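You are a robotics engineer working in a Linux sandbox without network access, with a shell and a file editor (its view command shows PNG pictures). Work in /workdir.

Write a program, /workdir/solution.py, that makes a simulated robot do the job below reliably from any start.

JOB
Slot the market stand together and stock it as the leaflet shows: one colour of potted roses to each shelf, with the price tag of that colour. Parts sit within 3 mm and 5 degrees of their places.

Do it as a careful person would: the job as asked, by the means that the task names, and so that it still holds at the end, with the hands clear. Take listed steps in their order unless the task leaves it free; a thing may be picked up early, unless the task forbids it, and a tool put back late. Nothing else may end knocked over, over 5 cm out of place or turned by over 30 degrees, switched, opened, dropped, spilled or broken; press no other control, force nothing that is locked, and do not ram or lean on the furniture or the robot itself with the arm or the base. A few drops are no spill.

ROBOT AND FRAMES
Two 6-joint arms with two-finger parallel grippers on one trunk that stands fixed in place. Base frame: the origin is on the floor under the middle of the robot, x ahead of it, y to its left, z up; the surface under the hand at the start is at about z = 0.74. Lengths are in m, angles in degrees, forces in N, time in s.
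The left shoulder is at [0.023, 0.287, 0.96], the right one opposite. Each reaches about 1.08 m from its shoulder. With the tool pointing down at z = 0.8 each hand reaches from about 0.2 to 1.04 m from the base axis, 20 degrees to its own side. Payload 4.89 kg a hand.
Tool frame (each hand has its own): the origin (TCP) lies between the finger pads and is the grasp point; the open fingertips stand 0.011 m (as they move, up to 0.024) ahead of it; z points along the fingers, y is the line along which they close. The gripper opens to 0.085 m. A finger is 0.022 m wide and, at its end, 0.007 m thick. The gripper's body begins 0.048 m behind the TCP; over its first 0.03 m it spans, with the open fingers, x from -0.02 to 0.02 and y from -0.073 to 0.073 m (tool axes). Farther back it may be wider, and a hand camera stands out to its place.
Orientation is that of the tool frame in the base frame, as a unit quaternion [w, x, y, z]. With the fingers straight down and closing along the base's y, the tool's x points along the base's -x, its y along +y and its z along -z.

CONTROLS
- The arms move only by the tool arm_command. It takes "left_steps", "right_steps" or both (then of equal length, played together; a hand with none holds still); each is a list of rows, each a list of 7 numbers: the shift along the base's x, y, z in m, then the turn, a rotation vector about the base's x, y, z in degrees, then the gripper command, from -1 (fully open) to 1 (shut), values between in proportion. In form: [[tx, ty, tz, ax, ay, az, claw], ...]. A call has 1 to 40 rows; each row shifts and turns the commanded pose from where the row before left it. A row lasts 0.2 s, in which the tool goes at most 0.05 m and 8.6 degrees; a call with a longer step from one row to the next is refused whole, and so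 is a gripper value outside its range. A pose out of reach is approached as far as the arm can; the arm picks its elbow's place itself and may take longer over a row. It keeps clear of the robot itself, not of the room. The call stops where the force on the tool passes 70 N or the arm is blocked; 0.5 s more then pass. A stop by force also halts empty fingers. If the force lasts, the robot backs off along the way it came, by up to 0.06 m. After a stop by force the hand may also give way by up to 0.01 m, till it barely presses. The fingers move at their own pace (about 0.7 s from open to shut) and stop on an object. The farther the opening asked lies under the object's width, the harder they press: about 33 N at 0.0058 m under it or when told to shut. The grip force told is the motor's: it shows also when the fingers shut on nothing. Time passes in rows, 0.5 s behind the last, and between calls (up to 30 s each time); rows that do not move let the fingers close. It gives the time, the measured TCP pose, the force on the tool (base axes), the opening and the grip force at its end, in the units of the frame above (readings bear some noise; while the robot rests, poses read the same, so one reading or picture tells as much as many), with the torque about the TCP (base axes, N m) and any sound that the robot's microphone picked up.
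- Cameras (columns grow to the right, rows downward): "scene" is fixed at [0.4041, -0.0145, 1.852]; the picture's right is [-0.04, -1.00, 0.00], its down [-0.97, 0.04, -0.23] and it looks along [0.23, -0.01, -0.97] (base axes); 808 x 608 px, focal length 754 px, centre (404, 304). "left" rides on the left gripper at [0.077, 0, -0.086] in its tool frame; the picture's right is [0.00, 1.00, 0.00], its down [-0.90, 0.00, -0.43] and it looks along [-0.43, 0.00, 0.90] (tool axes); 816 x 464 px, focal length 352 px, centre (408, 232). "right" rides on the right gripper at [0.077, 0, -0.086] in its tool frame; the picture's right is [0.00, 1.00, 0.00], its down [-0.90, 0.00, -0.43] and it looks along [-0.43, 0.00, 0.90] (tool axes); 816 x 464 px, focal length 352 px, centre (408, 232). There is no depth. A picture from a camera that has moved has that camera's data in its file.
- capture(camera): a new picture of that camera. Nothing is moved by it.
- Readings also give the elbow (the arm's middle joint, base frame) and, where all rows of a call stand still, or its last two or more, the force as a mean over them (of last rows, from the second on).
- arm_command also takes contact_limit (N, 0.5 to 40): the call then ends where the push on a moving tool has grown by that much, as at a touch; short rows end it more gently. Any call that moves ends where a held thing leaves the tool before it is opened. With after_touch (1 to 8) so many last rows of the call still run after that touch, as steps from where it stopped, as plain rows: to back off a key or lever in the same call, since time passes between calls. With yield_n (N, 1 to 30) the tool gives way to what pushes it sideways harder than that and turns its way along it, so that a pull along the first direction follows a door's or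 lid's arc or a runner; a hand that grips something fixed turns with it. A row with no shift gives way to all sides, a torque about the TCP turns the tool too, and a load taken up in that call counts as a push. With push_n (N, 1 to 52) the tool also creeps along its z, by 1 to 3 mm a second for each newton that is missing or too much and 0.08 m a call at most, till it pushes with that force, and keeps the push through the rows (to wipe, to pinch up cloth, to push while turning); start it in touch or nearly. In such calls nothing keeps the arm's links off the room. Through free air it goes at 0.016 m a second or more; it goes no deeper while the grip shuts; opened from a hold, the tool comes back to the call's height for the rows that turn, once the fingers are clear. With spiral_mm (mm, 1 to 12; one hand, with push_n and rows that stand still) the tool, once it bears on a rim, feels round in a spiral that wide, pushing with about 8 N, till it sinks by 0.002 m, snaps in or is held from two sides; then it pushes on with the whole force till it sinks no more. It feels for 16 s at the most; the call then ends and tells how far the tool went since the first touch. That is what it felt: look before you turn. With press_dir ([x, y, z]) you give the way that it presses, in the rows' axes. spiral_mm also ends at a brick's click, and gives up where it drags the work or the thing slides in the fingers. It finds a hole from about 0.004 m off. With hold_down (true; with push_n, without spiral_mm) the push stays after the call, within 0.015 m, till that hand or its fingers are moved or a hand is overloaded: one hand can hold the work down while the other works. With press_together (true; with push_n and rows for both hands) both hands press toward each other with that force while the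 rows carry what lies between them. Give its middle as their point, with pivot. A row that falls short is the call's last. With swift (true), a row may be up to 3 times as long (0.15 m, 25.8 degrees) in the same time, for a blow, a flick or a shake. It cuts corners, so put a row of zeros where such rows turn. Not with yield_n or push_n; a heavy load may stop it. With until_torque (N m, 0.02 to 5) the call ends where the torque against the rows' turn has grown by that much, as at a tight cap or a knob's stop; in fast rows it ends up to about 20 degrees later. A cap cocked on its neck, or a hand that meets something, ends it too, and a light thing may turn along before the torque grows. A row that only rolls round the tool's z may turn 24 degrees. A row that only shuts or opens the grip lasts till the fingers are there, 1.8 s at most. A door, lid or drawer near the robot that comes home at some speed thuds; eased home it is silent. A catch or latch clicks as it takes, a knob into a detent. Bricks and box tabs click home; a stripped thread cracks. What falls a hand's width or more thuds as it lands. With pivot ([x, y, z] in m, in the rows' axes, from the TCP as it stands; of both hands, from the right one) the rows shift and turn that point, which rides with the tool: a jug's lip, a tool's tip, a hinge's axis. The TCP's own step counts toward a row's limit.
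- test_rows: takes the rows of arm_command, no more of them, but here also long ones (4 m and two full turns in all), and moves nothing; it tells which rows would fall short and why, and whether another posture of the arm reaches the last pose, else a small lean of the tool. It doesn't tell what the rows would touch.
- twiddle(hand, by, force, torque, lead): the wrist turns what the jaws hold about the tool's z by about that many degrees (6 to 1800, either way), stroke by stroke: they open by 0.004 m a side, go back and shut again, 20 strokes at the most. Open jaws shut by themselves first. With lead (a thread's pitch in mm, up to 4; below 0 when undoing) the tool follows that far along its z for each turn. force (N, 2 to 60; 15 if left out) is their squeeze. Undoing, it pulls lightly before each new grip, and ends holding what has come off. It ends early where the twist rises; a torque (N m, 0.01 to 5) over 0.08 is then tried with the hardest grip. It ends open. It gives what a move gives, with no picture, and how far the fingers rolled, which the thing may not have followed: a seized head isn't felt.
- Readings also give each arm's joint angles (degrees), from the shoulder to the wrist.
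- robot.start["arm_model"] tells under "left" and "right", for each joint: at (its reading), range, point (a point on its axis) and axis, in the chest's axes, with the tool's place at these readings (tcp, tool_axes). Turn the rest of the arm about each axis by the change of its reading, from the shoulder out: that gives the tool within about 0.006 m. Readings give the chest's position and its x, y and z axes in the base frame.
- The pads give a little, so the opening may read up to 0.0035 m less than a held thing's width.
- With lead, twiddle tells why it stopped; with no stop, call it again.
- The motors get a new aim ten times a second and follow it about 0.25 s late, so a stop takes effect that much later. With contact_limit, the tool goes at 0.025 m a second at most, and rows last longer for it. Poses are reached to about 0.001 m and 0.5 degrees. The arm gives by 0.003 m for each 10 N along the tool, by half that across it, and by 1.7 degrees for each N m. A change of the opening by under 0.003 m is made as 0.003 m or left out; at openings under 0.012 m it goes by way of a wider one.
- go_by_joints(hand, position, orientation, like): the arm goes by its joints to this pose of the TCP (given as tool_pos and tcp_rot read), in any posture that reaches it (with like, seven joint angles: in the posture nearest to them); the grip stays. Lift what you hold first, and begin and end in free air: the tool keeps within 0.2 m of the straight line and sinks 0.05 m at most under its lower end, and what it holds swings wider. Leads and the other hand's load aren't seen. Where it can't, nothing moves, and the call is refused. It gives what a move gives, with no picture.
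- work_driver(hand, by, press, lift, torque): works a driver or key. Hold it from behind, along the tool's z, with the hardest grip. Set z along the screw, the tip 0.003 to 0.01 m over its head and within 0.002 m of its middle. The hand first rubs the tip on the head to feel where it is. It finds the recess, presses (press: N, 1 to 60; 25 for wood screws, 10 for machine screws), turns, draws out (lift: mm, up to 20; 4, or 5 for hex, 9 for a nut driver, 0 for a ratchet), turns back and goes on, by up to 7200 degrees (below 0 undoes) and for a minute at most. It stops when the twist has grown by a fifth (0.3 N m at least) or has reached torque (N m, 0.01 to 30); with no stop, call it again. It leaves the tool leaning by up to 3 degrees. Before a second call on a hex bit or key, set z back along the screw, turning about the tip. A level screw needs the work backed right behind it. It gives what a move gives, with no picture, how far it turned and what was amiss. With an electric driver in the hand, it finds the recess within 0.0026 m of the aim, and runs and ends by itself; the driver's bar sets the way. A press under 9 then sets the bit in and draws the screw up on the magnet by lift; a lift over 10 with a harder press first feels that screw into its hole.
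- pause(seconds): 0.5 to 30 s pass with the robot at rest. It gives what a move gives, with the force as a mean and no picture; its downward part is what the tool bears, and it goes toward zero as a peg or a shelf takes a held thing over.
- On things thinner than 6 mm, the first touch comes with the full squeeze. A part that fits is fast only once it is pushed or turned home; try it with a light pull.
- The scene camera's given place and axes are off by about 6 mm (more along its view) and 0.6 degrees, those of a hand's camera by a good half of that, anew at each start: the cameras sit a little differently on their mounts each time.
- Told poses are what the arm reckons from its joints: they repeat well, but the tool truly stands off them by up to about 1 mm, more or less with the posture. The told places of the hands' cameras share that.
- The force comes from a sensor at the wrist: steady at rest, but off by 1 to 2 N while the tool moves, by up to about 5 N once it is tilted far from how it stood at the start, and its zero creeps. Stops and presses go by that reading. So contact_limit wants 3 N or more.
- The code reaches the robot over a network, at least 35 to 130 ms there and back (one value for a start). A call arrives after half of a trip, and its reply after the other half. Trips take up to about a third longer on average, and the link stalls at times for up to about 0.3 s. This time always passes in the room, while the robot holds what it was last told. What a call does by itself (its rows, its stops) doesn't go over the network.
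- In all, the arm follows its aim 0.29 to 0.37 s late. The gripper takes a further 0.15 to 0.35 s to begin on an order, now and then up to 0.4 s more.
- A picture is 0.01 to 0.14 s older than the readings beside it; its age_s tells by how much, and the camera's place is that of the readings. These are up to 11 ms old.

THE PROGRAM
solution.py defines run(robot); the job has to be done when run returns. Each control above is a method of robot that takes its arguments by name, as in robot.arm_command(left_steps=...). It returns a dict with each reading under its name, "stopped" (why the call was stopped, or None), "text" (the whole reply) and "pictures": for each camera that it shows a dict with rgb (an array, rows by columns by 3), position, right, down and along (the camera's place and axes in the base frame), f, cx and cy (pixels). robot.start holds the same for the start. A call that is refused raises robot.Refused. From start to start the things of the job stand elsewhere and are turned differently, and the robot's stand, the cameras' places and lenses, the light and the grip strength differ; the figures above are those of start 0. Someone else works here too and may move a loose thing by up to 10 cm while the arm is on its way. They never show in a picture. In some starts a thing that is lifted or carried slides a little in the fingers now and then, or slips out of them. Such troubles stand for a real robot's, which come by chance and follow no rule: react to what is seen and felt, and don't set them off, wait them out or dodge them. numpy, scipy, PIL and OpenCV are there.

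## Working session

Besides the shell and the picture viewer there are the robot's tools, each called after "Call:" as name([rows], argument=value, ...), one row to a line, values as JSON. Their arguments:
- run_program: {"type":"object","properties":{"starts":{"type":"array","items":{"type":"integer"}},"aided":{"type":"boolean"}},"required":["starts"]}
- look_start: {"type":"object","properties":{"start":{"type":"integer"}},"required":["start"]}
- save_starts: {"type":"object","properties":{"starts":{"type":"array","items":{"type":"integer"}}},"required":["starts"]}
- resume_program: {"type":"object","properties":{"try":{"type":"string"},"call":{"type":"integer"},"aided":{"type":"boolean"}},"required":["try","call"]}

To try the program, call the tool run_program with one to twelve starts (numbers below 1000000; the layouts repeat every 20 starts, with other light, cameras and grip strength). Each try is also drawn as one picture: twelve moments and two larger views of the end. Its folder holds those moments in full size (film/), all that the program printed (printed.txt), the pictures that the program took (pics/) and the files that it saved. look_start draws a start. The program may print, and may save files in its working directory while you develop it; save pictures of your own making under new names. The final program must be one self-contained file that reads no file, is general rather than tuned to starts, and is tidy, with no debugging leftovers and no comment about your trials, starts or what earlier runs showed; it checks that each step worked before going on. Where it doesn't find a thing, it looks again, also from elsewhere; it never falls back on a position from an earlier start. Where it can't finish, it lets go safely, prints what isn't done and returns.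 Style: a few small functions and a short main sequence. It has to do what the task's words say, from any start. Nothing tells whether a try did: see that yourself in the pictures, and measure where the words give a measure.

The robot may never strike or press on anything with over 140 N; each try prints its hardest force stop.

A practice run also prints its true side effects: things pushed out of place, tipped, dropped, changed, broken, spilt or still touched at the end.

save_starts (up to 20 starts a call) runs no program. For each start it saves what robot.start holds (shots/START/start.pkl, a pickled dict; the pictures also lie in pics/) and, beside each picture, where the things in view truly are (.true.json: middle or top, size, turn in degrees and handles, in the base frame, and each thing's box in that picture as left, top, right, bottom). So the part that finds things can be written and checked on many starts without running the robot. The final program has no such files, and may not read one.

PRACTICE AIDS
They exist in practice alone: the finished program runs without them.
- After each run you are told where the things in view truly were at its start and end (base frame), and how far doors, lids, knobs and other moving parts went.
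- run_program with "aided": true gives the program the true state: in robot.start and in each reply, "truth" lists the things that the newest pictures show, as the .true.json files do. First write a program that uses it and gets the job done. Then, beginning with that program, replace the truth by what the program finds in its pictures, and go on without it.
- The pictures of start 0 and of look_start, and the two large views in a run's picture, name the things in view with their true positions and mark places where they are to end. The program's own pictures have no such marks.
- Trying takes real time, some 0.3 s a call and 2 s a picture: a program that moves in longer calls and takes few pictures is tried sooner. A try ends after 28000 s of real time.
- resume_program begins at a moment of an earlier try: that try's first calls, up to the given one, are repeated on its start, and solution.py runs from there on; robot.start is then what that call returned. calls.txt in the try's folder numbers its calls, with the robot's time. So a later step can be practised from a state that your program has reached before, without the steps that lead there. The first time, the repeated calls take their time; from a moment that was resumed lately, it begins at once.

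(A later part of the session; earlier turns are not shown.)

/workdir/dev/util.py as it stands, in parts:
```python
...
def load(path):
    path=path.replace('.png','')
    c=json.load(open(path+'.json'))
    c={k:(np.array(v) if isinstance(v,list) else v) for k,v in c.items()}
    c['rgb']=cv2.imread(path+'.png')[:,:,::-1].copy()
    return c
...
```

View /workdir/dev/v.png

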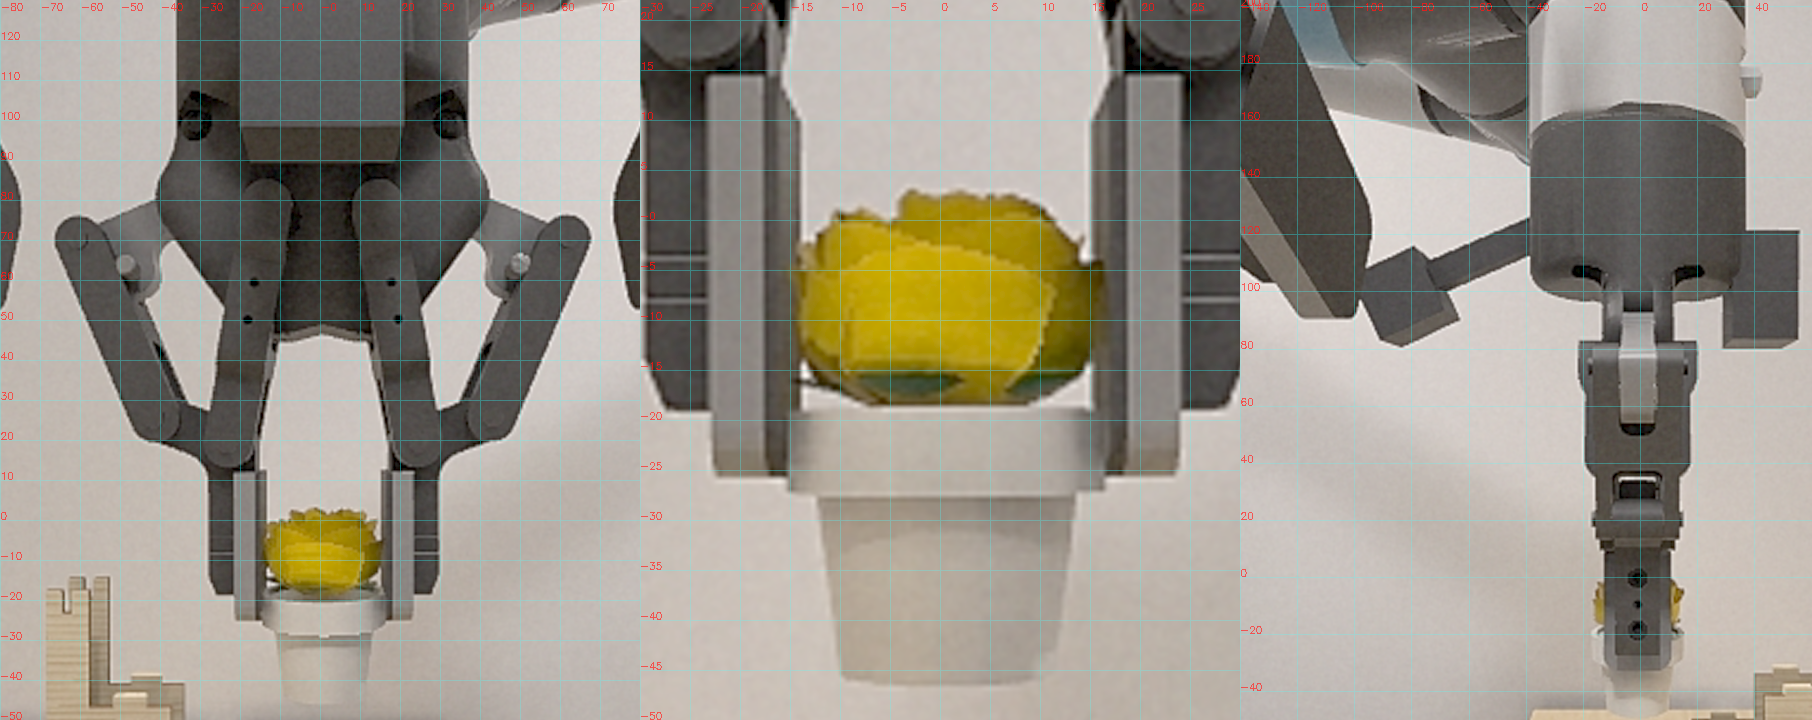

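```bash
cd /workdir && ls -R src dev | head -50 && cat dev/build.sh && cat src/*.py
```

```text
dev:
build.sh
explib.py
sheet.py
sheet_scene_0.png
sheet_scene_1.png
sheet_scene_2.png
sheet_scene_3.png
t1.py
t2.py
t3.py
t4.py
t5.py
t6.py
t7.py
util.py
v.png
v2.png
vt.py
x1.py
x2.py
x3.py
xlib.py

src:
10_geometry.py
20_vision.py
30_hand.py
#!/bin/bash
# build.sh [extra files]: solution.py = src/*.py + extras
cd /workdir; cat src/*.py "$@" > solution.py; python3 -c "import ast;ast.parse(open('solution.py').read())"
import itertools

import cv2
import numpy as np
from scipy.spatial.transform import Rotation

MM = 0.001


# ---------------------------------------------------------------- poses

def shift(x=0.0, y=0.0, z=0.0):
    T = np.eye(4)
    T[:3, 3] = x, y, z
    return T


def turn(axis, degrees):
    T = np.eye(4)
    T[:3, :3] = Rotation.from_euler(axis, degrees, degrees=True).as_matrix()
    return T


def nudge(six):
    """The pose for a shift (m) and a rotation vector (degrees)."""
    T = shift(*six[:3])
    T[:3, :3] = Rotation.from_rotvec(six[3:], degrees=True).as_matrix()
    return T


def as_six(T):
    return np.r_[T[:3, 3], Rotation.from_matrix(T[:3, :3]).as_rotvec(degrees=True)]


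def apply(T, points):
    return np.asarray(points, float) @ T[:3, :3].T + T[:3, 3]


def heading(T):
    return np.degrees(np.arctan2(T[1, 0], T[0, 0]))


def unit(v):
    return v / np.maximum(np.linalg.norm(v, axis=-1, keepdims=True), 1e-12)


inv = np.linalg.inv
DOWN = turn('y', 180)


# ---------------------------------------------------------------- shapes of the kit (mm)

def box(u0, u1, v0, v1):
    return [(u0, v0), (u1, v0), (u1, v1), (u0, v1)]


def slot(u, v, du, dv):
    return box(u - du / 2, u + du / 2, v - dv / 2, v + dv / 2)[::-1]


def disc(u, v, radius):
    return [(u + radius * np.cos(a), v + radius * np.sin(a)) for a in np.linspace(0, 2 * np.pi, 28, endpoint=False)]


def rounded(du, dv, radius):
    corners = [(1, 1), (-1, 1), (-1, -1), (1, -1)]
    return [(su * (du / 2 - radius) + radius * np.cos(a), sv * (dv / 2 - radius) + radius * np.sin(a))
            for k, (su, sv) in enumerate(corners) for a in np.linspace(k, k + 1, 5) * np.pi / 2]


class Plate:
    """A part cut from sheet: an outline and holes in the sheet's (u, v), between two depths w.

    `axes` names the part's axes that u, v and w run along. Cut edges are dark and faces are light;
    `pale` tells which stretches of the outline are light as well.
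    """

    def __init__(self, rings, depths, axes='xyz', pale=lambda u, v: False, pitch=2.5):
        self.rings = [np.array(ring, float) * MM for ring in rings]
        self.depths = np.array(depths, float) * MM
        self.basis = np.eye(3)[['xyz'.index(a) for a in axes]]
        self.starts = np.vstack(self.rings)
        self.ends = np.vstack([np.roll(ring, -1, 0) for ring in self.rings])
        rows = [row for ring in self.rings for row in self._edge_samples(ring, pale, pitch * MM)]
        vectors = np.array([row[:6] for row in rows]) @ self.basis
        self.points, self.tangents = vectors[:, 0], vectors[:, 1]
        self.normals, self.inwards = vectors[:, 2:4], vectors[:, 4:6]
        self.light = np.array([row[6] for row in rows])

    def _edge_samples(self, ring, pale, pitch):
        """Points on the edges, each with its tangent and the normal, inward way and tone of its two faces."""
        w = np.array([0.0, 0.0, 1.0])
        corners = np.c_[ring, np.zeros(len(ring))]
        for a, b, c in zip(corners, np.roll(corners, -1, 0), np.roll(corners, -2, 0)):
            t, t2, length = unit(b - a), unit(c - b), np.linalg.norm(b - a)
            out, tone = np.cross(t, w), pale(*(a + b)[:2] / 2 / MM)
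            count = int(np.clip(length / pitch, 1, 8 + length / (4 * pitch)))
            for s, (depth, up) in itertools.product((np.arange(count) + 1) / (count + 1), zip(self.depths, (-1, 1))):
                yield a + s * (b - a) + depth * w, t, up * w, out, -out, -up * w, (True, tone)
            if t @ t2 < 0.5:
                for s in (0.35, 0.5, 0.65):
                    depth = self.depths @ (s, 1 - s)
                    yield b + depth * w, w, out, np.cross(t2, w), -t, t2, (tone, pale(*(b + c)[:2] / 2 / MM))

    def hides(self, eye, points):
        """Which points the part hides from the eye; all in the part's frame."""
        eye, points = self.basis @ eye, points @ self.basis.T
        ray = points - eye
        reach = 1 - 0.6 * MM / np.linalg.norm(ray, axis=1)
        span = (self.depths - eye[2]) / np.where(np.abs(ray[:, 2:]) < 1e-9, 1e-9, ray[:, 2:])
        near, far = np.maximum(span.min(1), 0), np.minimum(span.max(1), reach)
        hidden = np.zeros(len(points), bool)
        through = near < far
        p = (eye[:2] + ray[:, :2] * near[:, None])[through, None]
        d = (ray[:, :2] * (far - near)[:, None])[through, None]
        a, e = self.starts - p, self.ends - self.starts
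        det = d[..., 0] * e[:, 1] - d[..., 1] * e[:, 0] + 1e-18
        along_ray = (a[..., 0] * e[:, 1] - a[..., 1] * e[:, 0]) / det
        along_edge = (a[..., 0] * d[..., 1] - a[..., 1] * d[..., 0]) / det
        met = (along_edge >= 0) & (along_edge < 1) & (along_ray > 0)
        hidden[through] = (met.sum(1) % 2 == 1) | (met & (along_ray < 1)).any(1)
        return hidden


SIDE_X = 110
FOOT_SLOT_Y = (-50, 50)
STEP_Y, STEP_Z = (-62, -12, 38), (26, 62, 98)
POST_Y, POST_Z = 76, 170
HOLE_X, TAG_X = (-74, -21, 32), 78


def side_outline():
    ring = [(-87, 0)]
    for y in FOOT_SLOT_Y:
        ring += [(y - 15, 0), (y - 15, -11), (y + 15, -11), (y + 15, 0)]
    ring += [(89, 0), (89, POST_Z), (POST_Y + 3.1, POST_Z), (POST_Y + 3.1, POST_Z - 14), (POST_Y - 3.1, POST_Z - 14),
             (POST_Y - 3.1, POST_Z), (63, POST_Z)]
    for y, z in zip(STEP_Y[::-1], STEP_Z[::-1]):
        ring += [(y + 25, z), (y + 10, z), (y + 10, z + 6.5), (y - 10, z + 6.5), (y - 10, z), (y - 25, z)]
    return ring


def sign_top(x):
    return 36 + 12 * np.sqrt(1 - (x / 126) ** 2)


def sign_outline():
    ring = [(-126, 0)]
    for x in (-SIDE_X, SIDE_X):
        ring += [(x - 3.2, 0), (x - 3.2, 10), (x + 3.2, 10), (x + 3.2, 0)]
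    return ring + [(126, 0)] + [(x, sign_top(x)) for x in np.linspace(126, -126, 29)]


def on_side_tab(u, v):
    return v < -1 or any(abs(u - y) < 11 and v > z + 1 for y, z in zip(STEP_Y, STEP_Z))


FOOT = Plate([rounded(256, 196, 8)] + [slot(x, y, 6.2, 30.2) for x in (-SIDE_X, SIDE_X) for y in FOOT_SLOT_Y], (-18, 0))
SIDE = Plate([side_outline()], (-3, 3), 'yzx', on_side_tab)
SHELF = Plate([rounded(252, 45, 4), slot(-SIDE_X, 0, 6.5, 20.5), slot(SIDE_X, 0, 6.5, 20.5), slot(TAG_X, 0, 20.3, 3.3)]
              + [disc(x, 0, 13.9)[::-1] for x in HOLE_X], (0, 6))
SIGN = Plate([sign_outline()], (-3, 3), 'xzy')
TAG = Plate([[(-18, 0), (-10, 0), (-10, -9), (10, -9), (10, 0), (18, 0), (18, 28), (-18, 28)]], (-1.5, 1.5), 'xzy',
            lambda u, v: True, pitch=1.5)


# ---------------------------------------------------------------- pictures

CAMERA_MOUNT = shift(0.077, 0, -0.086) @ turn('y', -25.53) @ turn('z', 90)


def finger_reach(gap):
    """How far the fingertips stand ahead of the grasp point at this opening."""
    return np.sqrt(57.15 ** 2 - (gap / MM / 2 - 4.9) ** 2) * MM - 0.0328


class View:
    """A hand camera's picture. `lens` is that camera's mounting error, shared by all its pictures."""

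    def __init__(self, picture, lens, gap):
        self.rgb = np.asarray(picture['rgb'], np.float32)
        self.told = shift(*picture['position'])
        axes = np.column_stack([picture['right'], picture['down'], picture['along']])
        self.told[:3, :3] = Rotation.from_matrix(axes).as_matrix()
        self.f, self.centre = picture['f'], np.array([picture['cx'], picture['cy']]) - 0.5
        self.lens, self.tool = lens, self.told @ inv(CAMERA_MOUNT)
        self.smooth = cv2.GaussianBlur(255 * (self.rgb / 255) ** 2.2, (0, 0), 0.7)
        self.free = self._free_of_fingers(gap)

    @property
    def pose(self):
        return self.told @ nudge(self.lens)

    def project(self, points, pose=None):
        local = apply(inv(self.pose if pose is None else pose), points)
        return self.centre + self.f * local[..., :2] / np.maximum(local[..., 2:], 1e-3)

    def rays(self, pixels):
        flat = (np.asarray(pixels, float) - self.centre) / self.f
        return unit(np.concatenate([flat, np.ones_like(flat[..., :1])], -1) @ self.pose[:3, :3].T)

    def sample(self, image, pixels):
        """The image's values at these pixels; nan outside it and on the fingers."""
        grid = np.asarray(pixels, np.float32).reshape(len(pixels), -1, 2)
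        values = cv2.remap(image, grid, None, cv2.INTER_LINEAR).astype(np.float32)
        values[cv2.remap(self.free, grid, None, cv2.INTER_NEAREST) == 0] = np.nan
        return values.reshape(pixels.shape[:-1] + image.shape[2:])

    def _free_of_fingers(self, gap):
        free = np.zeros(self.rgb.shape[:2], np.uint8)
        free[2:-2, 2:-2] = 1
        tip, half = finger_reach(gap) / MM, gap / MM / 2
        blocks = [((12.5, half - 1, half + 9, tip + 1.5), (12.5, half - 1, half + 11, tip - 38)),
                  ((14.5, half - 1, half + 17, tip - 36), (20, half - 1, half + 34, tip - 60)),
                  ((20, half - 1, half + 34, tip - 56), (21, 0, 75, -62))]
        for block, side in itertools.product(blocks, (-1, 1)):
            corners = [(sx * x, side * y, z) for x, y0, y1, z in block for sx in (-1, 1) for y in (y0, y1)]
            pixels = self.project(apply(self.tool, np.array(corners) * MM))
            cv2.fillConvexPoly(free, cv2.convexHull(pixels.round().astype(np.int32)), 0)
        return free


# ---------------------------------------------------------------- fitting a part's edges to pictures

def visible_edges(view, part, T, others):
    """The part's edge points in sight, their normals in the picture and the sign of the contrast due there."""
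    eye = apply(inv(T), view.pose[:3, 3])
    facing = np.einsum('nfk,nk->nf', part.normals, unit(eye - part.points)) > 0.02
    keep = facing.any(1) & ~(facing.all(1) & (part.light[:, 0] == part.light[:, 1]))
    keep[keep] = ~part.hides(eye, part.points[keep])
    for other, place in others:
        keep[keep] = ~other.hides(apply(inv(place), view.pose[:3, 3]), apply(inv(place) @ T, part.points[keep]))
    index = np.flatnonzero(keep)
    face = np.where(facing[index, 0], 0, 1)
    points = part.points[index]
    pixels = view.project(apply(T, points))
    along = unit(view.project(apply(T, points + MM * part.tangents[index])) - pixels)
    inward = view.project(apply(T, points + MM * part.inwards[index, face])) - pixels
    across = along[:, ::-1] * (1, -1)
    across *= np.where((across * inward).sum(1) < 0, -1, 1)[:, None]
    sign = np.where(part.light[index, face], 1, -1)
    upright = abs((T[:3, :3] @ part.basis[2])[2]) < 0.7
    sign[upright & (sign > 0) & ~facing[index].all(1)] = 0
    return points, pixels, across, sign


def match_edges(view, part, T, others, reach):
    """For each edge point in sight, the best edge within `reach` pixels across it, and that edge's strength."""
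    points, pixels, across, sign = visible_edges(view, part, T, others)
    if not len(points):
        return points, pixels, across, np.zeros(0)
    steps = np.arange(-reach - 1, reach + 1.25, 0.5)
    lines = pixels[:, None, None] + steps[:, None, None] * across[:, None, None] \
        + np.array([-1.0, 0, 1])[:, None] * (across[:, ::-1] * (1, -1))[:, None, None]
    profile = view.sample(view.smooth, lines).mean(2)
    seen = ~np.isnan(profile).any((1, 2))
    points, pixels, across, sign, profile = (a[seen] for a in (points, pixels, across, sign, profile))
    slope = (profile[:, 2:] - profile[:, :-2]) / (2 * profile.mean((1, 2), keepdims=True) + 8)
    strength = np.where(sign[:, None] == 0, np.abs(slope).max(2), sign[:, None] * slope[..., 0])
    steps = steps[1:-1]
    peak = (strength[:, 1:-1] >= strength[:, :-2]) & (strength[:, 1:-1] > strength[:, 2:])
    best = 1 + (peak * strength[:, 1:-1] * np.exp(-0.7 * (steps[1:-1] / reach) ** 2)).argmax(1)
    rows = np.arange(len(best))
    before, top, after = (strength[rows, best + k] for k in (-1, 0, 1))
    offset = steps[best] + 0.25 * np.clip((after - before) / np.maximum(2 * top - before - after, 1e-6), -1, 1)
    return points, pixels + offset[:, None] * across, across, np.where(peak[rows, best - 1], top, 0)


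def solve(residuals, x, spread, weight, tolerance, rounds=3):
    """Robust least squares from x on; `spread` tells how far each unknown is expected to lie from zero."""
    x, free = x.copy(), np.flatnonzero(spread)
    for _ in range(rounds):
        r = residuals(x)
        J = np.column_stack([(residuals(x + 1e-4 * spread * np.eye(len(x))[k]) - r) / 1e-4 for k in free])
        w = weight / (1 + (r / tolerance) ** 2) ** 2
        step = np.linalg.solve(J.T @ (J * w[:, None]) + np.eye(len(free)), -J.T @ (w * r) - x[free] / spread[free])
        x[free] += step * spread[free]
    return x


def fit(views, part, guess, spread, others=(), reaches=(8, 5, 3, 2, 2), lens_spread=(0,) * 6):
    """Refine a part's pose on its edges. Returns the pose and the share of its edges in sight that were found.

    `spread` gives the guess's doubt along and about the part's own axes (mm, degrees). With `lens_spread`
    the camera's mounting error is refined as well.
    """
    spread = np.r_[spread, lens_spread] * np.tile([MM, MM, MM, 1, 1, 1], 2)
    x = np.r_[np.zeros(6), views[0].lens]
    for reach in reaches:
        found = [match_edges(view, part, guess @ nudge(x[:6]), others, reach) for view in views]
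        strength = np.concatenate([f[3] for f in found])
        if len(strength) < 15:
            return guess, 0.0

        def residuals(x):
            T = guess @ nudge(x[:6])
            poses = [view.told @ nudge(x[6:]) if spread[6:].any() else view.pose for view in views]
            return np.concatenate([((view.project(apply(T, points), pose) - pixels) * across).sum(1)
                                   for view, pose, (points, pixels, across, _) in zip(views, poses, found)])

        x = solve(residuals, x, spread, np.clip(strength / 0.15, 0, 1) ** 2, 0.6 * reach)
        views[0].lens[:] = x[6:]
    return guess @ nudge(x[:6]), float(np.mean((np.abs(residuals(x)) < 1.0) & (strength > 0.03)))


# ---------------------------------------------------------------- arms

class Trouble(Exception):
    """A step that did not work."""


class Chain:
    """An arm's kinematics, for telling beforehand how well it reaches a pose."""

    def __init__(self, model, start):
        chest = shift(*start['chest position'])
        chest[:3, :3] = np.transpose(start['chest axes'])
        self.used = [k for k, axis in enumerate(model['axis']) if any(axis)]
        self.home, self.limits = np.array(model['at'])[self.used], np.array(model['range'])[self.used]
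        self.points = apply(chest, model['point'])[self.used]
        self.axes = unit(np.array(model['axis'])[self.used] @ chest[:3, :3].T)
        self.tool = shift(*model['tcp'])
        self.tool[:3, :3] = Rotation.from_matrix(np.transpose(model['tool_axes'])).as_matrix()
        self.tool = chest @ self.tool

    def forward(self, angles):
        """The tool's pose at these joint angles, and its Jacobian."""
        T, points, axes = np.eye(4), [], []
        turns = Rotation.from_rotvec(self.axes * (angles - self.home)[:, None], degrees=True).as_matrix()
        for point, axis, R in zip(self.points, self.axes, turns):
            points.append(apply(T, point))
            axes.append(T[:3, :3] @ axis)
            joint = shift(*(point - R @ point))
            joint[:3, :3] = R
            T = T @ joint
        T = T @ self.tool
        return T, np.vstack([np.cross(axes, T[:3, 3] - np.array(points)).T, np.transpose(axes)])

    def solve(self, target):
        """Joint angles for a pose, in the arm's present posture; None if it is out of reach."""
        angles = self.home.copy()
        for _ in range(30):
            T, J = self.forward(angles)
            error = np.r_[target[:3, 3] - T[:3, 3], Rotation.from_matrix(target[:3, :3] @ T[:3, :3].T).as_rotvec()]
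            if np.abs(error).max() < 2e-4:
                angles[-1] = (angles[-1] + 180) % 360 - 180
                return angles
            step = np.degrees(J.T @ np.linalg.solve(J @ J.T + 1e-4 * np.eye(6), error))
            angles += step * min(1, 30 / np.abs(step[:-1]).max())
        return None

    def ease(self, *targets):
        """The least room, in degrees, that the joints have left at any of these poses."""
        room = 90.0
        for target in targets:
            angles = self.solve(target)
            if angles is None:
                return -1.0
            wrist = min(angles[4], 180 - angles[4]) - 15
            room = min(room, wrist, *(angles - self.limits[:, 0]), *(self.limits[:, 1] - angles))
        return room


class Hand:
    """One arm with its gripper and camera."""

    def __init__(self, robot, name):
        self.robot, self.name = robot, name
        self.chain = Chain(robot.start['arm_model'][name], robot.start)
        self.lens, self.claw = np.zeros(6), -1.0
        self._read(robot.start)

    def _read(self, reply):
        w, x, y, z = reply[self.name + '_tcp_rot']
        self.pose = shift(*reply[self.name + '_tool_pos'])
        self.pose[:3, :3] = Rotation.from_quat([x, y, z, w]).as_matrix()
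        self.force = np.array(reply[self.name + '_ft_force'])
        self.gap, self.squeeze = reply[self.name + '_finger_gap'], reply[self.name + '_finger_force']
        self.reply = reply

    def send(self, steps, **options):
        """Play rows of shifts and turns with the present grip. Returns why the call was stopped, if it was."""
        for k in range(0, len(steps), 40):
            rows = [[*map(float, step), self.claw] for step in steps[k:k + 40]]
            self._read(self.robot.arm_command(**{self.name + '_steps': rows}, **options))
            if self.reply['stopped']:
                break
        return self.reply['stopped']

    def _legs(self, a, b):
        """The way from pose a to pose b, split where the wrist has to go the long way round."""
        if np.linalg.norm(as_six(inv(a) @ b)[3:]) > 60:
            ends = [self.chain.solve(a), self.chain.solve(b)]
            if ends[0] is not None and ends[1] is not None:
                middle = self.chain.forward(np.mean(ends, 0))[0]
                middle[:3, 3] = (a[:3, 3] + b[:3, 3]) / 2
                return [(a, middle), (middle, b)]
        return [(a, b)]

    def go(self, *targets, pace=0.04, **options):
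        """Move in straight lines through the poses, `pace` metres a row at most."""
        steps = []
        for start, target in zip((self.pose,) + targets, targets):
            for a, b in self._legs(start, target):
                leg = np.r_[b[:3, 3] - a[:3, 3], as_six(b @ inv(a))[3:]]
                count = int(np.ceil(max(np.linalg.norm(leg[:3]) / pace, np.linalg.norm(leg[3:]) / 8, 1e-6)))
                steps += [leg / count] * count
        return self.send(steps, **options)

    def settle(self, target):
        """Move to a pose and correct what the arm fell short."""
        for _ in range(4):
            stopped = self.go(target, pace=0.02)
            error = as_six(inv(self.pose) @ target)
            if stopped or (np.abs(error[:3]).max() < 0.15 * MM and np.abs(error[3:]).max() < 0.08):
                break
        return stopped

    def grip(self, gap):
        self.claw = float(np.clip(1 - 2 * gap / 0.085, -1, 1))
        self.send([np.zeros(6)])

    def look(self):
        return View(self.robot.capture(camera=self.name)['pictures'][self.name], self.lens, self.gap)


def aim(point, distance, yaw=0.0, lean=0.0):
    """The tool pose whose camera looks at a point from this distance; `lean` tips the view toward the horizon."""
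    tool = turn('z', yaw) @ turn('y', -lean) @ DOWN
    camera = tool @ CAMERA_MOUNT
    return shift(*(np.asarray(point) - distance * camera[:3, 2] - camera[:3, 3])) @ tool
```

```bash
cd /workdir && cat dev/util.py dev/vt.py dev/xlib.py && cat dev/x2.py dev/x3.py && ls runs
```

```text
import json, pickle, numpy as np, cv2
def load(path):
    path=path.replace('.png','')
    c=json.load(open(path+'.json'))
    c={k:(np.array(v) if isinstance(v,list) else v) for k,v in c.items()}
    c['rgb']=cv2.imread(path+'.png')[:,:,::-1].copy()
    return c
def ray(c,u,v):
    return c['along']+c['right']*(u-c['cx'])/c['f']+c['down']*(v-c['cy'])/c['f']
def onz(c,u,v,z):
    d=ray(c,u,v); return c['position']+d*(z-c['position'][2])/d[2]
def proj(c,P):
    d=np.asarray(P,float)-c['position']; w=d@c['along']
    return np.stack([c['cx']+c['f']*(d@c['right'])/w, c['cy']+c['f']*(d@c['down'])/w],-1)
def ortho(c,o,ex,ey,xr,yr,res):
    xs=np.arange(xr[0],xr[1],res); ys=np.arange(yr[1],yr[0],-res)
    P=np.asarray(o)+xs[None,:,None]*np.asarray(ex)+ys[:,None,None]*np.asarray(ey)
    uv=proj(c,P).astype(np.float32)-0.5
    return cv2.remap(c['rgb'],uv[...,0],uv[...,1],cv2.INTER_CUBIC)
def save(p,im): cv2.imwrite(p,im[:,:,::-1] if im.ndim==3 else im)
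def grid(im,xr,yr,res,step=0.01):
    im=np.ascontiguousarray(im).copy(); ov=im.copy()
    for x in np.arange(np.ceil(xr[0]/step)*step,xr[1],step):
        u=int(round((x-xr[0])/res)); cv2.line(ov,(u,0),(u,im.shape[0]),(0,255,255),1); cv2.putText(im,f'{x*1000:.0f}',(u+1,10),0,0.33,(255,0,0),1)
    for y in np.arange(np.ceil(yr[0]/step)*step,yr[1],step):
        v=int(round((yr[1]-y)/res)); cv2.line(ov,(0,v),(im.shape[1],v),(0,255,255),1); cv2.putText(im,f'{y*1000:.0f}',(0,v-1),0,0.33,(255,0,0),1)
    return cv2.addWeighted(im,0.75,ov,0.25,0)
def E(deg):
    a=np.radians(deg); return np.array([np.cos(a),np.sin(a),0.])
import sys,glob,json,os,pickle,time
sys.path.insert(0,'/workdir/dev')
import util
for f in sorted(glob.glob('/workdir/src/*.py')): exec(compile(open(f).read(),f,'exec'))
np.set_printoptions(precision=2,suppress=True,linewidth=170)
def mkview(path,lens,gap=0.085):
    c=util.load(path)
    told=shift(*c['position']); told[:3,:3]=Rotation.from_matrix(np.column_stack([c['right'],c['down'],c['along']])).as_matrix()
    return View(c,lens,gap)
def truth(s):
    th={}
    for c in ['scene','left','right']:
        for t in json.load(open(f'/workdir/shots/{s%20}/pics/000_{c}.true.json'))['things']: th[(t['name'],tuple(t['centre']))]=t
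    return list(th.values())
def mm6(T): return as_six(T)*[1e3,1e3,1e3,1,1,1]
def xyzh(T): return np.r_[T[:3,3]*1e3,heading(T)]
def draw(view,items,scale=2,others=(),mask=True):
    im=view.rgb.clip(0,255).astype(np.uint8).copy()
    if mask: im[view.free==0]=im[view.free==0]//2+np.array([0,50,0],np.uint8)
    im=cv2.resize(im,None,fx=scale,fy=scale,interpolation=cv2.INTER_CUBIC)
    for part,T in items:
        pts,pix,ac,sg=visible_edges(view,part,T,[o for o in list(items)+list(others) if o[1] is not T and hasattr(o[0],'hides')])
        for p,s in zip(pix,sg):
            q=((p+0.5)*scale-0.5).round().astype(int)
            if np.abs(q).max()<1e5: cv2.circle(im,tuple(map(int,q)),1,{1:(0,255,0),-1:(255,0,255),0:(0,255,255)}[int(s)],-1)
    return im
def pics(run,cam): return sorted(p for p in glob.glob(f'/workdir/runs/{run}/pics/*_{cam}.png'))
def orth(v,T,xr,yr,res,ax=(0,1),w=0):
    xs=np.arange(xr[0],xr[1],res); ys=np.arange(yr[1],yr[0],-res)
    P=np.full((len(ys),len(xs),3),float(w)); P[...,ax[0]]=xs[None]; P[...,ax[1]]=ys[:,None]
    uv=v.project(apply(T,P)).astype(np.float32)
    return cv2.remap(v.rgb,uv,None,cv2.INTER_CUBIC).clip(0,255).astype(np.uint8)
def blobs(im,xr,yr,res,thr,lo=20,hi=1000):
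    g=im.astype(float).mean(2); m=(g<thr).astype(np.uint8)
    n,lab,st,cen=cv2.connectedComponentsWithStats(m)
    return [np.round([(xr[0]+cen[i,0]*res)*1e3,(yr[1]-cen[i,1]*res)*1e3,st[i,2]*res*1e3,st[i,3]*res*1e3],1) for i in range(1,n) if lo*1e-6<st[i,4]*res*res<hi*1e-6]
LS=(3.5,3.5,7,.4,.4,.4)
def edge_offsets(acc,views,part,T,others=(),reach=2):
    """per outline segment: how far (mm) the seen edge lies outside the model's"""
    for v in views:
        pts,pix,ac,st=match_edges(v,part,T,others,reach)
        if not len(pts): continue
        uv=(pts@part.basis.T)
        e=part.ends-part.starts; d=uv[:,None,:2]-part.starts
        s=np.clip((d*e).sum(2)/(e*e).sum(1),0,1); seg=np.linalg.norm(d-s[...,None]*e,axis=2).argmin(1)
        n=np.c_[unit(e)[:,1],-unit(e)[:,0],np.zeros(len(e))][seg]@part.basis
        p0=v.project(apply(T,pts)); g=((v.project(apply(T,pts+MM*n))-p0)*ac).sum(1); r=((pix-p0)*ac).sum(1)
        onface=np.abs(uv[:,2,None]-part.depths).min(1)<1e-6
        for k,a,b,c,o in zip(seg,r,g,st,onface):
            if c>0.05 and abs(b)>0.5 and o: acc.setdefault(k,[]).append(a/b)
def report(acc,part,minlen=2.5):
    for k in sorted(acc):
        a,b=part.starts[k]*1e3,part.ends[k]*1e3
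        if np.linalg.norm(a-b)>minlen and len(acc[k])>3: print(f'({a[0]:.1f},{a[1]:.1f})-({b[0]:.1f},{b[1]:.1f}) {np.median(acc[k]):+.2f} n{len(acc[k])}',end=' | ')
    print()

import time, os
np.set_printoptions(precision=2,suppress=True,linewidth=170)
def P(*a):
    print(*a,file=open('log.txt','a'))
def mm6(T): return as_six(T)*[1e3,1e3,1e3,1,1,1]
def xyzh(T): return np.r_[T[:3,3]*1e3,heading(T)]
def st(h,tag=''):
    P(tag,h.reply['clock'],as_six(h.pose)[:3]*1e3,'F',h.force,'M',h.reply[h.name+'_moment'],'gap',h.gap,h.reply['stopped'] or '', *[l for l in h.reply['text'].split('\n') if not l.startswith(('left','right','chest','clock','stopped'))])
Z=np.zeros(6)
def hands(robot):
    import pickle
    if 'arm_model' not in robot.start:
        robot.start['arm_model']=pickle.load(open('/workdir/shots/0/start.pkl','rb'))['arm_model']
    L=Hand(robot,'left'); R=Hand(robot,'right')
    L.lens[:]=[-0.81e-3,2.11e-3,2.88e-3,-0.16,0.32,0]; R.lens[:]=[1.16e-3,1.35e-3,-2.18e-3,-0.19,-0.54,0.23]
    return L,R
def run(robot):
    L,R=hands(robot); R.claw=1.0
    F=shift(0.6917,-0.0157,0.7583)@turn('z',-77)
    held=inv(shift(0,-0.015,0.062)@turn('z',90)@DOWN)
    goal=F@shift(-0.110)
    A=goal@shift(0.045,0,0.03)@inv(held)
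    R.go(shift(z=0.08)@A,A)
    for n in (0,1,2):
        if n: R.send([Z]*n)
        v=R.look(); P('err read',mm6(inv(A)@R.pose),'cam',mm6(inv(A)@v.tool))
    S,q=fit([v],SIDE,v.tool@held,(1,4,4,3,1,1)); P('held',mm6(inv(v.tool@held)@S),q)
    F1,q=fit([v],FOOT,F,(3,3,1,0,0,1),[(SIDE,S)]); P('foot',mm6(inv(F)@F1),q)
    held=inv(v.tool)@S; goal=F1@shift(-0.110)
    A=goal@shift(0,0,0.016)@inv(held)
    R.go(A,pace=0.01); R.send([Z]*2)
    for i in range(3):
        v=R.look(); P('err read',mm6(inv(A)@R.pose),'cam',mm6(inv(A)@v.tool))
        d=np.r_[A[:3,3]-v.tool[:3,3],as_six(A@inv(v.tool))[3:]]
        R.send([d,Z,Z])
    v=R.look()
    S,q=fit([v],SIDE,v.tool@held,(1,4,4,3,1,1)); P('held',mm6(inv(v.tool@held)@S),q)
    F2,q=fit([v],FOOT,F1,(3,3,1,0,0,1),[(SIDE,S)]); P('foot',mm6(inv(F)@F2),q, 'rel',mm6(inv(F2@shift(-0.110))@S))
    st(R,'hover')
    for i in range(16):
        R.send([[0,0,-0.0015,0,0,0],Z,Z]); st(R,'down')
        if R.force[2]>35: break
    v=R.look()
    S,q=fit([v],SIDE,v.tool@held,(1,4,4,3,1,1)); P('held',mm6(inv(v.tool@held)@S),q)
    F2,q=fit([v],FOOT,F1,(3,3,1,0,0,1),[(SIDE,S)]); P('foot',mm6(inv(F)@F2),q, 'rel',mm6(inv(F2@shift(-0.110))@S))
    for i in range(8):
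        R.send([[0,0,0.002,0,0,0],Z,Z]); st(R,'up')
        if R.force[2]<-4: break
def run(robot):
    L,R=hands(robot)
    R.go(shift(0.56,-0.28,1.05)@DOWN)
    R.grip(0.046)
    g=shift(0.569,-0.22,0.758+0.043)@turn('z',0)@DOWN
    R.go(shift(z=0.06)@g); R.send([Z,Z]); R.look(); R.go(g,pace=0.02); R.grip(0.029); st(R,'grip'); R.look()
    R.go(shift(z=0.15)@g, shift(0.6,-0.1,1.0)@turn('z',-90)@DOWN); R.send([Z,Z]); R.look(); st(R)
    R.go(shift(0.6,-0.1,1.0)@turn('z',90)@DOWN); R.send([Z,Z]); v=R.look(); P(v.tool.tolist())
    L.go(aim((0.6,-0.1,1.02),0.22,-90,64)); L.send([Z,Z]); L.look(); st(L)
    L.go(aim((0.6,-0.1,0.975),0.17,-90,64)); L.send([Z,Z]); L.look(); st(L)
    L.go(aim((0.6,-0.1,1.05),0.27,-90,64))
    R.go(shift(0.6,-0.1,1.0)@DOWN); R.send([Z,Z]); v=R.look(); P(v.tool.tolist())
    L.look()
002_start1
003_start0
004_start0
004_start1
004_start11
004_start13
004_start2
004_start4
005_start0
006_start0
007_start0
008_start0
```

View /workdir/start0/pics/000_scene.png

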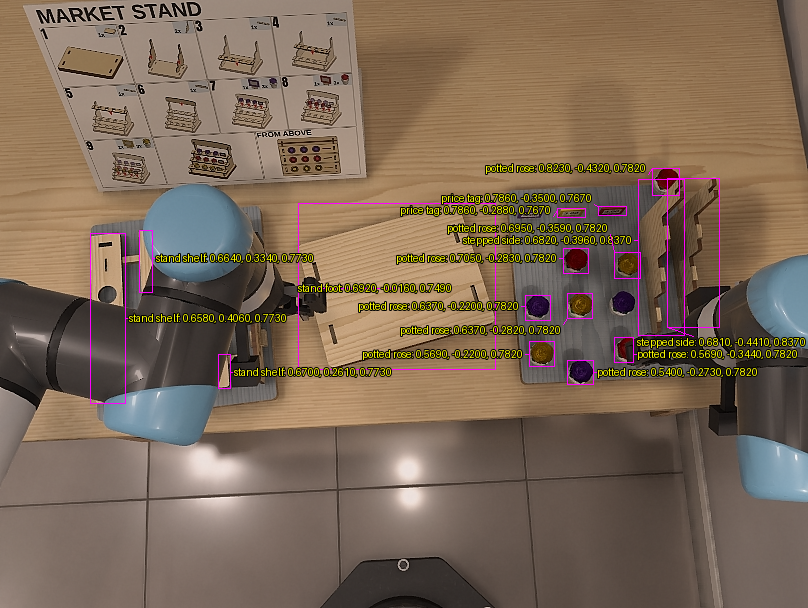

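```bash
cd /workdir && ls runs/003_start0/pics runs/004_start0/pics | head -80; cat dev/x1.py; python3 -c "
import json
for t in json.load(open('shots/0/pics/000_scene.true.json'))['things']: print(t)
"
```

```text
runs/003_start0/pics:
000_left.json
000_left.png
000_right.json
000_right.png
000_scene.json
000_scene.png
005_left.json
005_left.png
007_left.json
007_left.png
010_left.json
010_left.png
012_left.json
012_left.png
014_left.json
014_left.png
016_left.json
016_left.png
019_left.json
019_left.png
022_left.json
022_left.png
025_left.json
025_left.png
027_left.json
027_left.png
029_left.json
029_left.png
034_right.json
034_right.png
037_right.json
037_right.png
041_right.json
041_right.png
045_right.json
045_right.png

runs/004_start0/pics:
000_left.json
000_left.png
000_right.json
000_right.png
000_scene.json
000_scene.png
004_right.json
004_right.png
007_left.json
007_left.png
010_left.json
010_left.png
013_left.json
013_left.png
015_left.json
015_left.png
018_left.json
018_left.png
020_left.json
020_left.png
026_right.json
026_right.png
028_right.json
028_right.png
030_right.json
030_right.png
033_right.json
033_right.png
035_right.json
035_right.png

import time, os
np.set_printoptions(precision=2,suppress=True,linewidth=170)
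def P(*a):
    print(*a,file=open('log.txt','a'))
def st(h,tag=''):
    P(tag,h.reply['clock'],as_six(h.pose)[:3]*1e3,'tilt',as_six(h.pose@inv(DOWN))[3:],'F',h.force,'M',h.reply[h.name+'_moment'],'gap',h.gap,h.squeeze,h.reply['stopped'])
def run(robot):
    P(os.getcwd(), os.path.exists('/workdir/dev/vt.py'))
    L=Hand(robot,'left'); R=Hand(robot,'right')
    G=shift(0.692,-0.016,0.758)@turn('z',-77)
    R.go(shift(0.45,-0.42,1.08)@DOWN); st(R,'park')
    for i in range(3): R.send([np.zeros(6)]); st(R,'still')
    for A,sg in ((L,1),(R,-1)):
        vs=[]
        for yaw,lean,d in ((0,0,0.30),(-sg*100,0,0.25),(sg*50,0,0.25)):
            A.go(aim(G[:3,3]+turn('z',yaw)[:3,0]*0.04,d,yaw,lean)); vs.append(A.look())
        T,q=fit(vs,FOOT,G,(20,20,10,0,0,5),lens_spread=(3.5,3.5,7,.4,.4,.4),reaches=(10,8,5,3,2,2))
        P(A.name,T[:3,3]*1e3,heading(T),q,A.lens.tolist())
        A.go(shift(0.5,sg*0.42,1.08)@DOWN)
    S=shift(0.682,-0.396,0.758)@turn('z',-90)
    vs=[]
    for yaw,lean in ((-60,10),(0,0)):
        R.go(aim(apply(S,(0,0.0,0.06)),0.30,yaw,lean)); vs.append(R.look())
    S,q=fit(vs,SIDE,S,(5,5,2,0,0,3),others=[]); P('side',S[:3,3]*1e3,heading(S),q)
    grasp=S@shift(0,-0.016,0.062)@turn('z',90)@DOWN
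    R.grip(0.02); st(R,'open20')
    R.settle(shift(z=0.05)@grasp); st(R,'hover'); R.look()
    R.settle(grasp); st(R,'at'); R.grip(0); st(R,'shut'); R.look()
    for i in range(5): R.go(shift(z=0.003)@R.pose); st(R,'lift')
    R.go(shift(z=0.2)@R.pose); st(R,'up'); R.look()
    R.go(shift(0.62,-0.12,0.95)@DOWN); R.look()
    L.go(aim((0.636,-0.12,0.93),0.2,-90,55)); st(L); L.look()
    L.go(aim((0.636,-0.12,0.90),0.18,-70,40)); st(L); L.look()
    L.go(shift(0.5,0.42,1.08)@DOWN)
{'name': 'stand foot', 'centre': [0.692, -0.016, 0.749], 'size': [0.256, 0.196, 0.018], 'yaw': -77.0, 'tilt': 0, 'foot_top_z': [0.74, 0.758], 'box': [298, 203, 495, 369]}
{'name': 'stepped side', 'centre': [0.682, -0.396, 0.837], 'size': [0.006, 0.176, 0.182], 'yaw': -90.0, 'tilt': 0, 'foot_top_z': [0.746, 0.928], 'box': [638, 179, 684, 335]}
{'name': 'stepped side', 'centre': [0.681, -0.441, 0.837], 'size': [0.006, 0.176, 0.182], 'yaw': -90.0, 'tilt': 0, 'foot_top_z': [0.746, 0.928], 'box': [667, 178, 719, 327]}
{'name': 'stand shelf', 'centre': [0.658, 0.406, 0.773], 'size': [0.252, 0.045, 0.006], 'yaw': 5.0, 'tilt': 0, 'foot_top_z': [0.77, 0.776], 'box': [90, 233, 125, 403]}
{'name': 'potted rose', 'centre': [0.637, -0.282, 0.782], 'size': [0.032, 0.032, 0.048], 'yaw': -90.0, 'tilt': 0, 'foot_top_z': [0.758, 0.806], 'box': [567, 293, 592, 318]}
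{'name': 'potted rose', 'centre': [0.569, -0.22, 0.782], 'size': [0.032, 0.032, 0.048], 'yaw': -90.0, 'tilt': 0, 'foot_top_z': [0.758, 0.806], 'box': [529, 341, 554, 366]}
{'name': 'potted rose', 'centre': [0.695, -0.359, 0.782], 'size': [0.032, 0.032, 0.048], 'yaw': -25.0, 'tilt': 0, 'foot_top_z': [0.758, 0.806], 'box': [614, 252, 640, 278]}
{'name': 'price tag', 'centre': [0.786, -0.288, 0.767], 'size': [0.036, 0.003, 0.038], 'yaw': -90.0, 'tilt': 0, 'foot_top_z': [0.748, 0.786], 'box': [557, 208, 585, 217]}
{'name': 'stand shelf', 'centre': [0.664, 0.334, 0.773], 'size': [0.252, 0.045, 0.006], 'yaw': 5.0, 'tilt': 0, 'foot_top_z': [0.77, 0.776], 'box': [139, 230, 152, 292]}
{'name': 'potted rose', 'centre': [0.569, -0.344, 0.782], 'size': [0.032, 0.032, 0.048], 'yaw': -90.0, 'tilt': 0, 'foot_top_z': [0.758, 0.806], 'box': [614, 337, 633, 362]}
{'name': 'potted rose', 'centre': [0.823, -0.432, 0.782], 'size': [0.032, 0.032, 0.048], 'yaw': -74.0, 'tilt': 0, 'foot_top_z': [0.758, 0.806], 'box': [652, 168, 679, 195]}
{'name': 'potted rose', 'centre': [0.705, -0.283, 0.782], 'size': [0.032, 0.032, 0.048], 'yaw': -90.0, 'tilt': 0, 'foot_top_z': [0.758, 0.806], 'box': [563, 248, 588, 273]}
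{'name': 'price tag', 'centre': [0.786, -0.35, 0.767], 'size': [0.036, 0.003, 0.038], 'yaw': -90.0, 'tilt': 0, 'foot_top_z': [0.748, 0.786], 'box': [598, 206, 626, 215]}
{'name': 'stand shelf', 'centre': [0.67, 0.261, 0.773], 'size': [0.252, 0.045, 0.006], 'yaw': 5.0, 'tilt': 0, 'foot_top_z': [0.77, 0.776], 'box': [218, 354, 230, 388]}
{'name': 'potted rose', 'centre': [0.637, -0.22, 0.782], 'size': [0.032, 0.032, 0.048], 'yaw': -90.0, 'tilt': 0, 'foot_top_z': [0.758, 0.806], 'box': [525, 295, 550, 320]}
{'name': 'potted rose', 'centre': [0.54, -0.273, 0.782], 'size': [0.032, 0.032, 0.048], 'yaw': 35.0, 'tilt': 0, 'foot_top_z': [0.758, 0.806], 'box': [567, 360, 593, 384]}
```

```bash
cd /workdir && python3 -c "
import cv2,glob,numpy as np
rows=[]
for s in (0,2,13):
    r=[]
    for c in ('left','right'):
        p=sorted(glob.glob(f'runs/004_start{s}/pics/*_{c}.png'))
        print(p[1]); r.append(cv2.imread(p[1]))
    rows.append(np.hstack(r))
cv2.imwrite('dev/v.png',np.vstack(rows))
"
```

```text
runs/004_start0/pics/007_left.png
runs/004_start0/pics/004_right.png
runs/004_start2/pics/006_left.png
runs/004_start2/pics/004_right.png
runs/004_start13/pics/007_left.png
runs/004_start13/pics/004_right.png
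```

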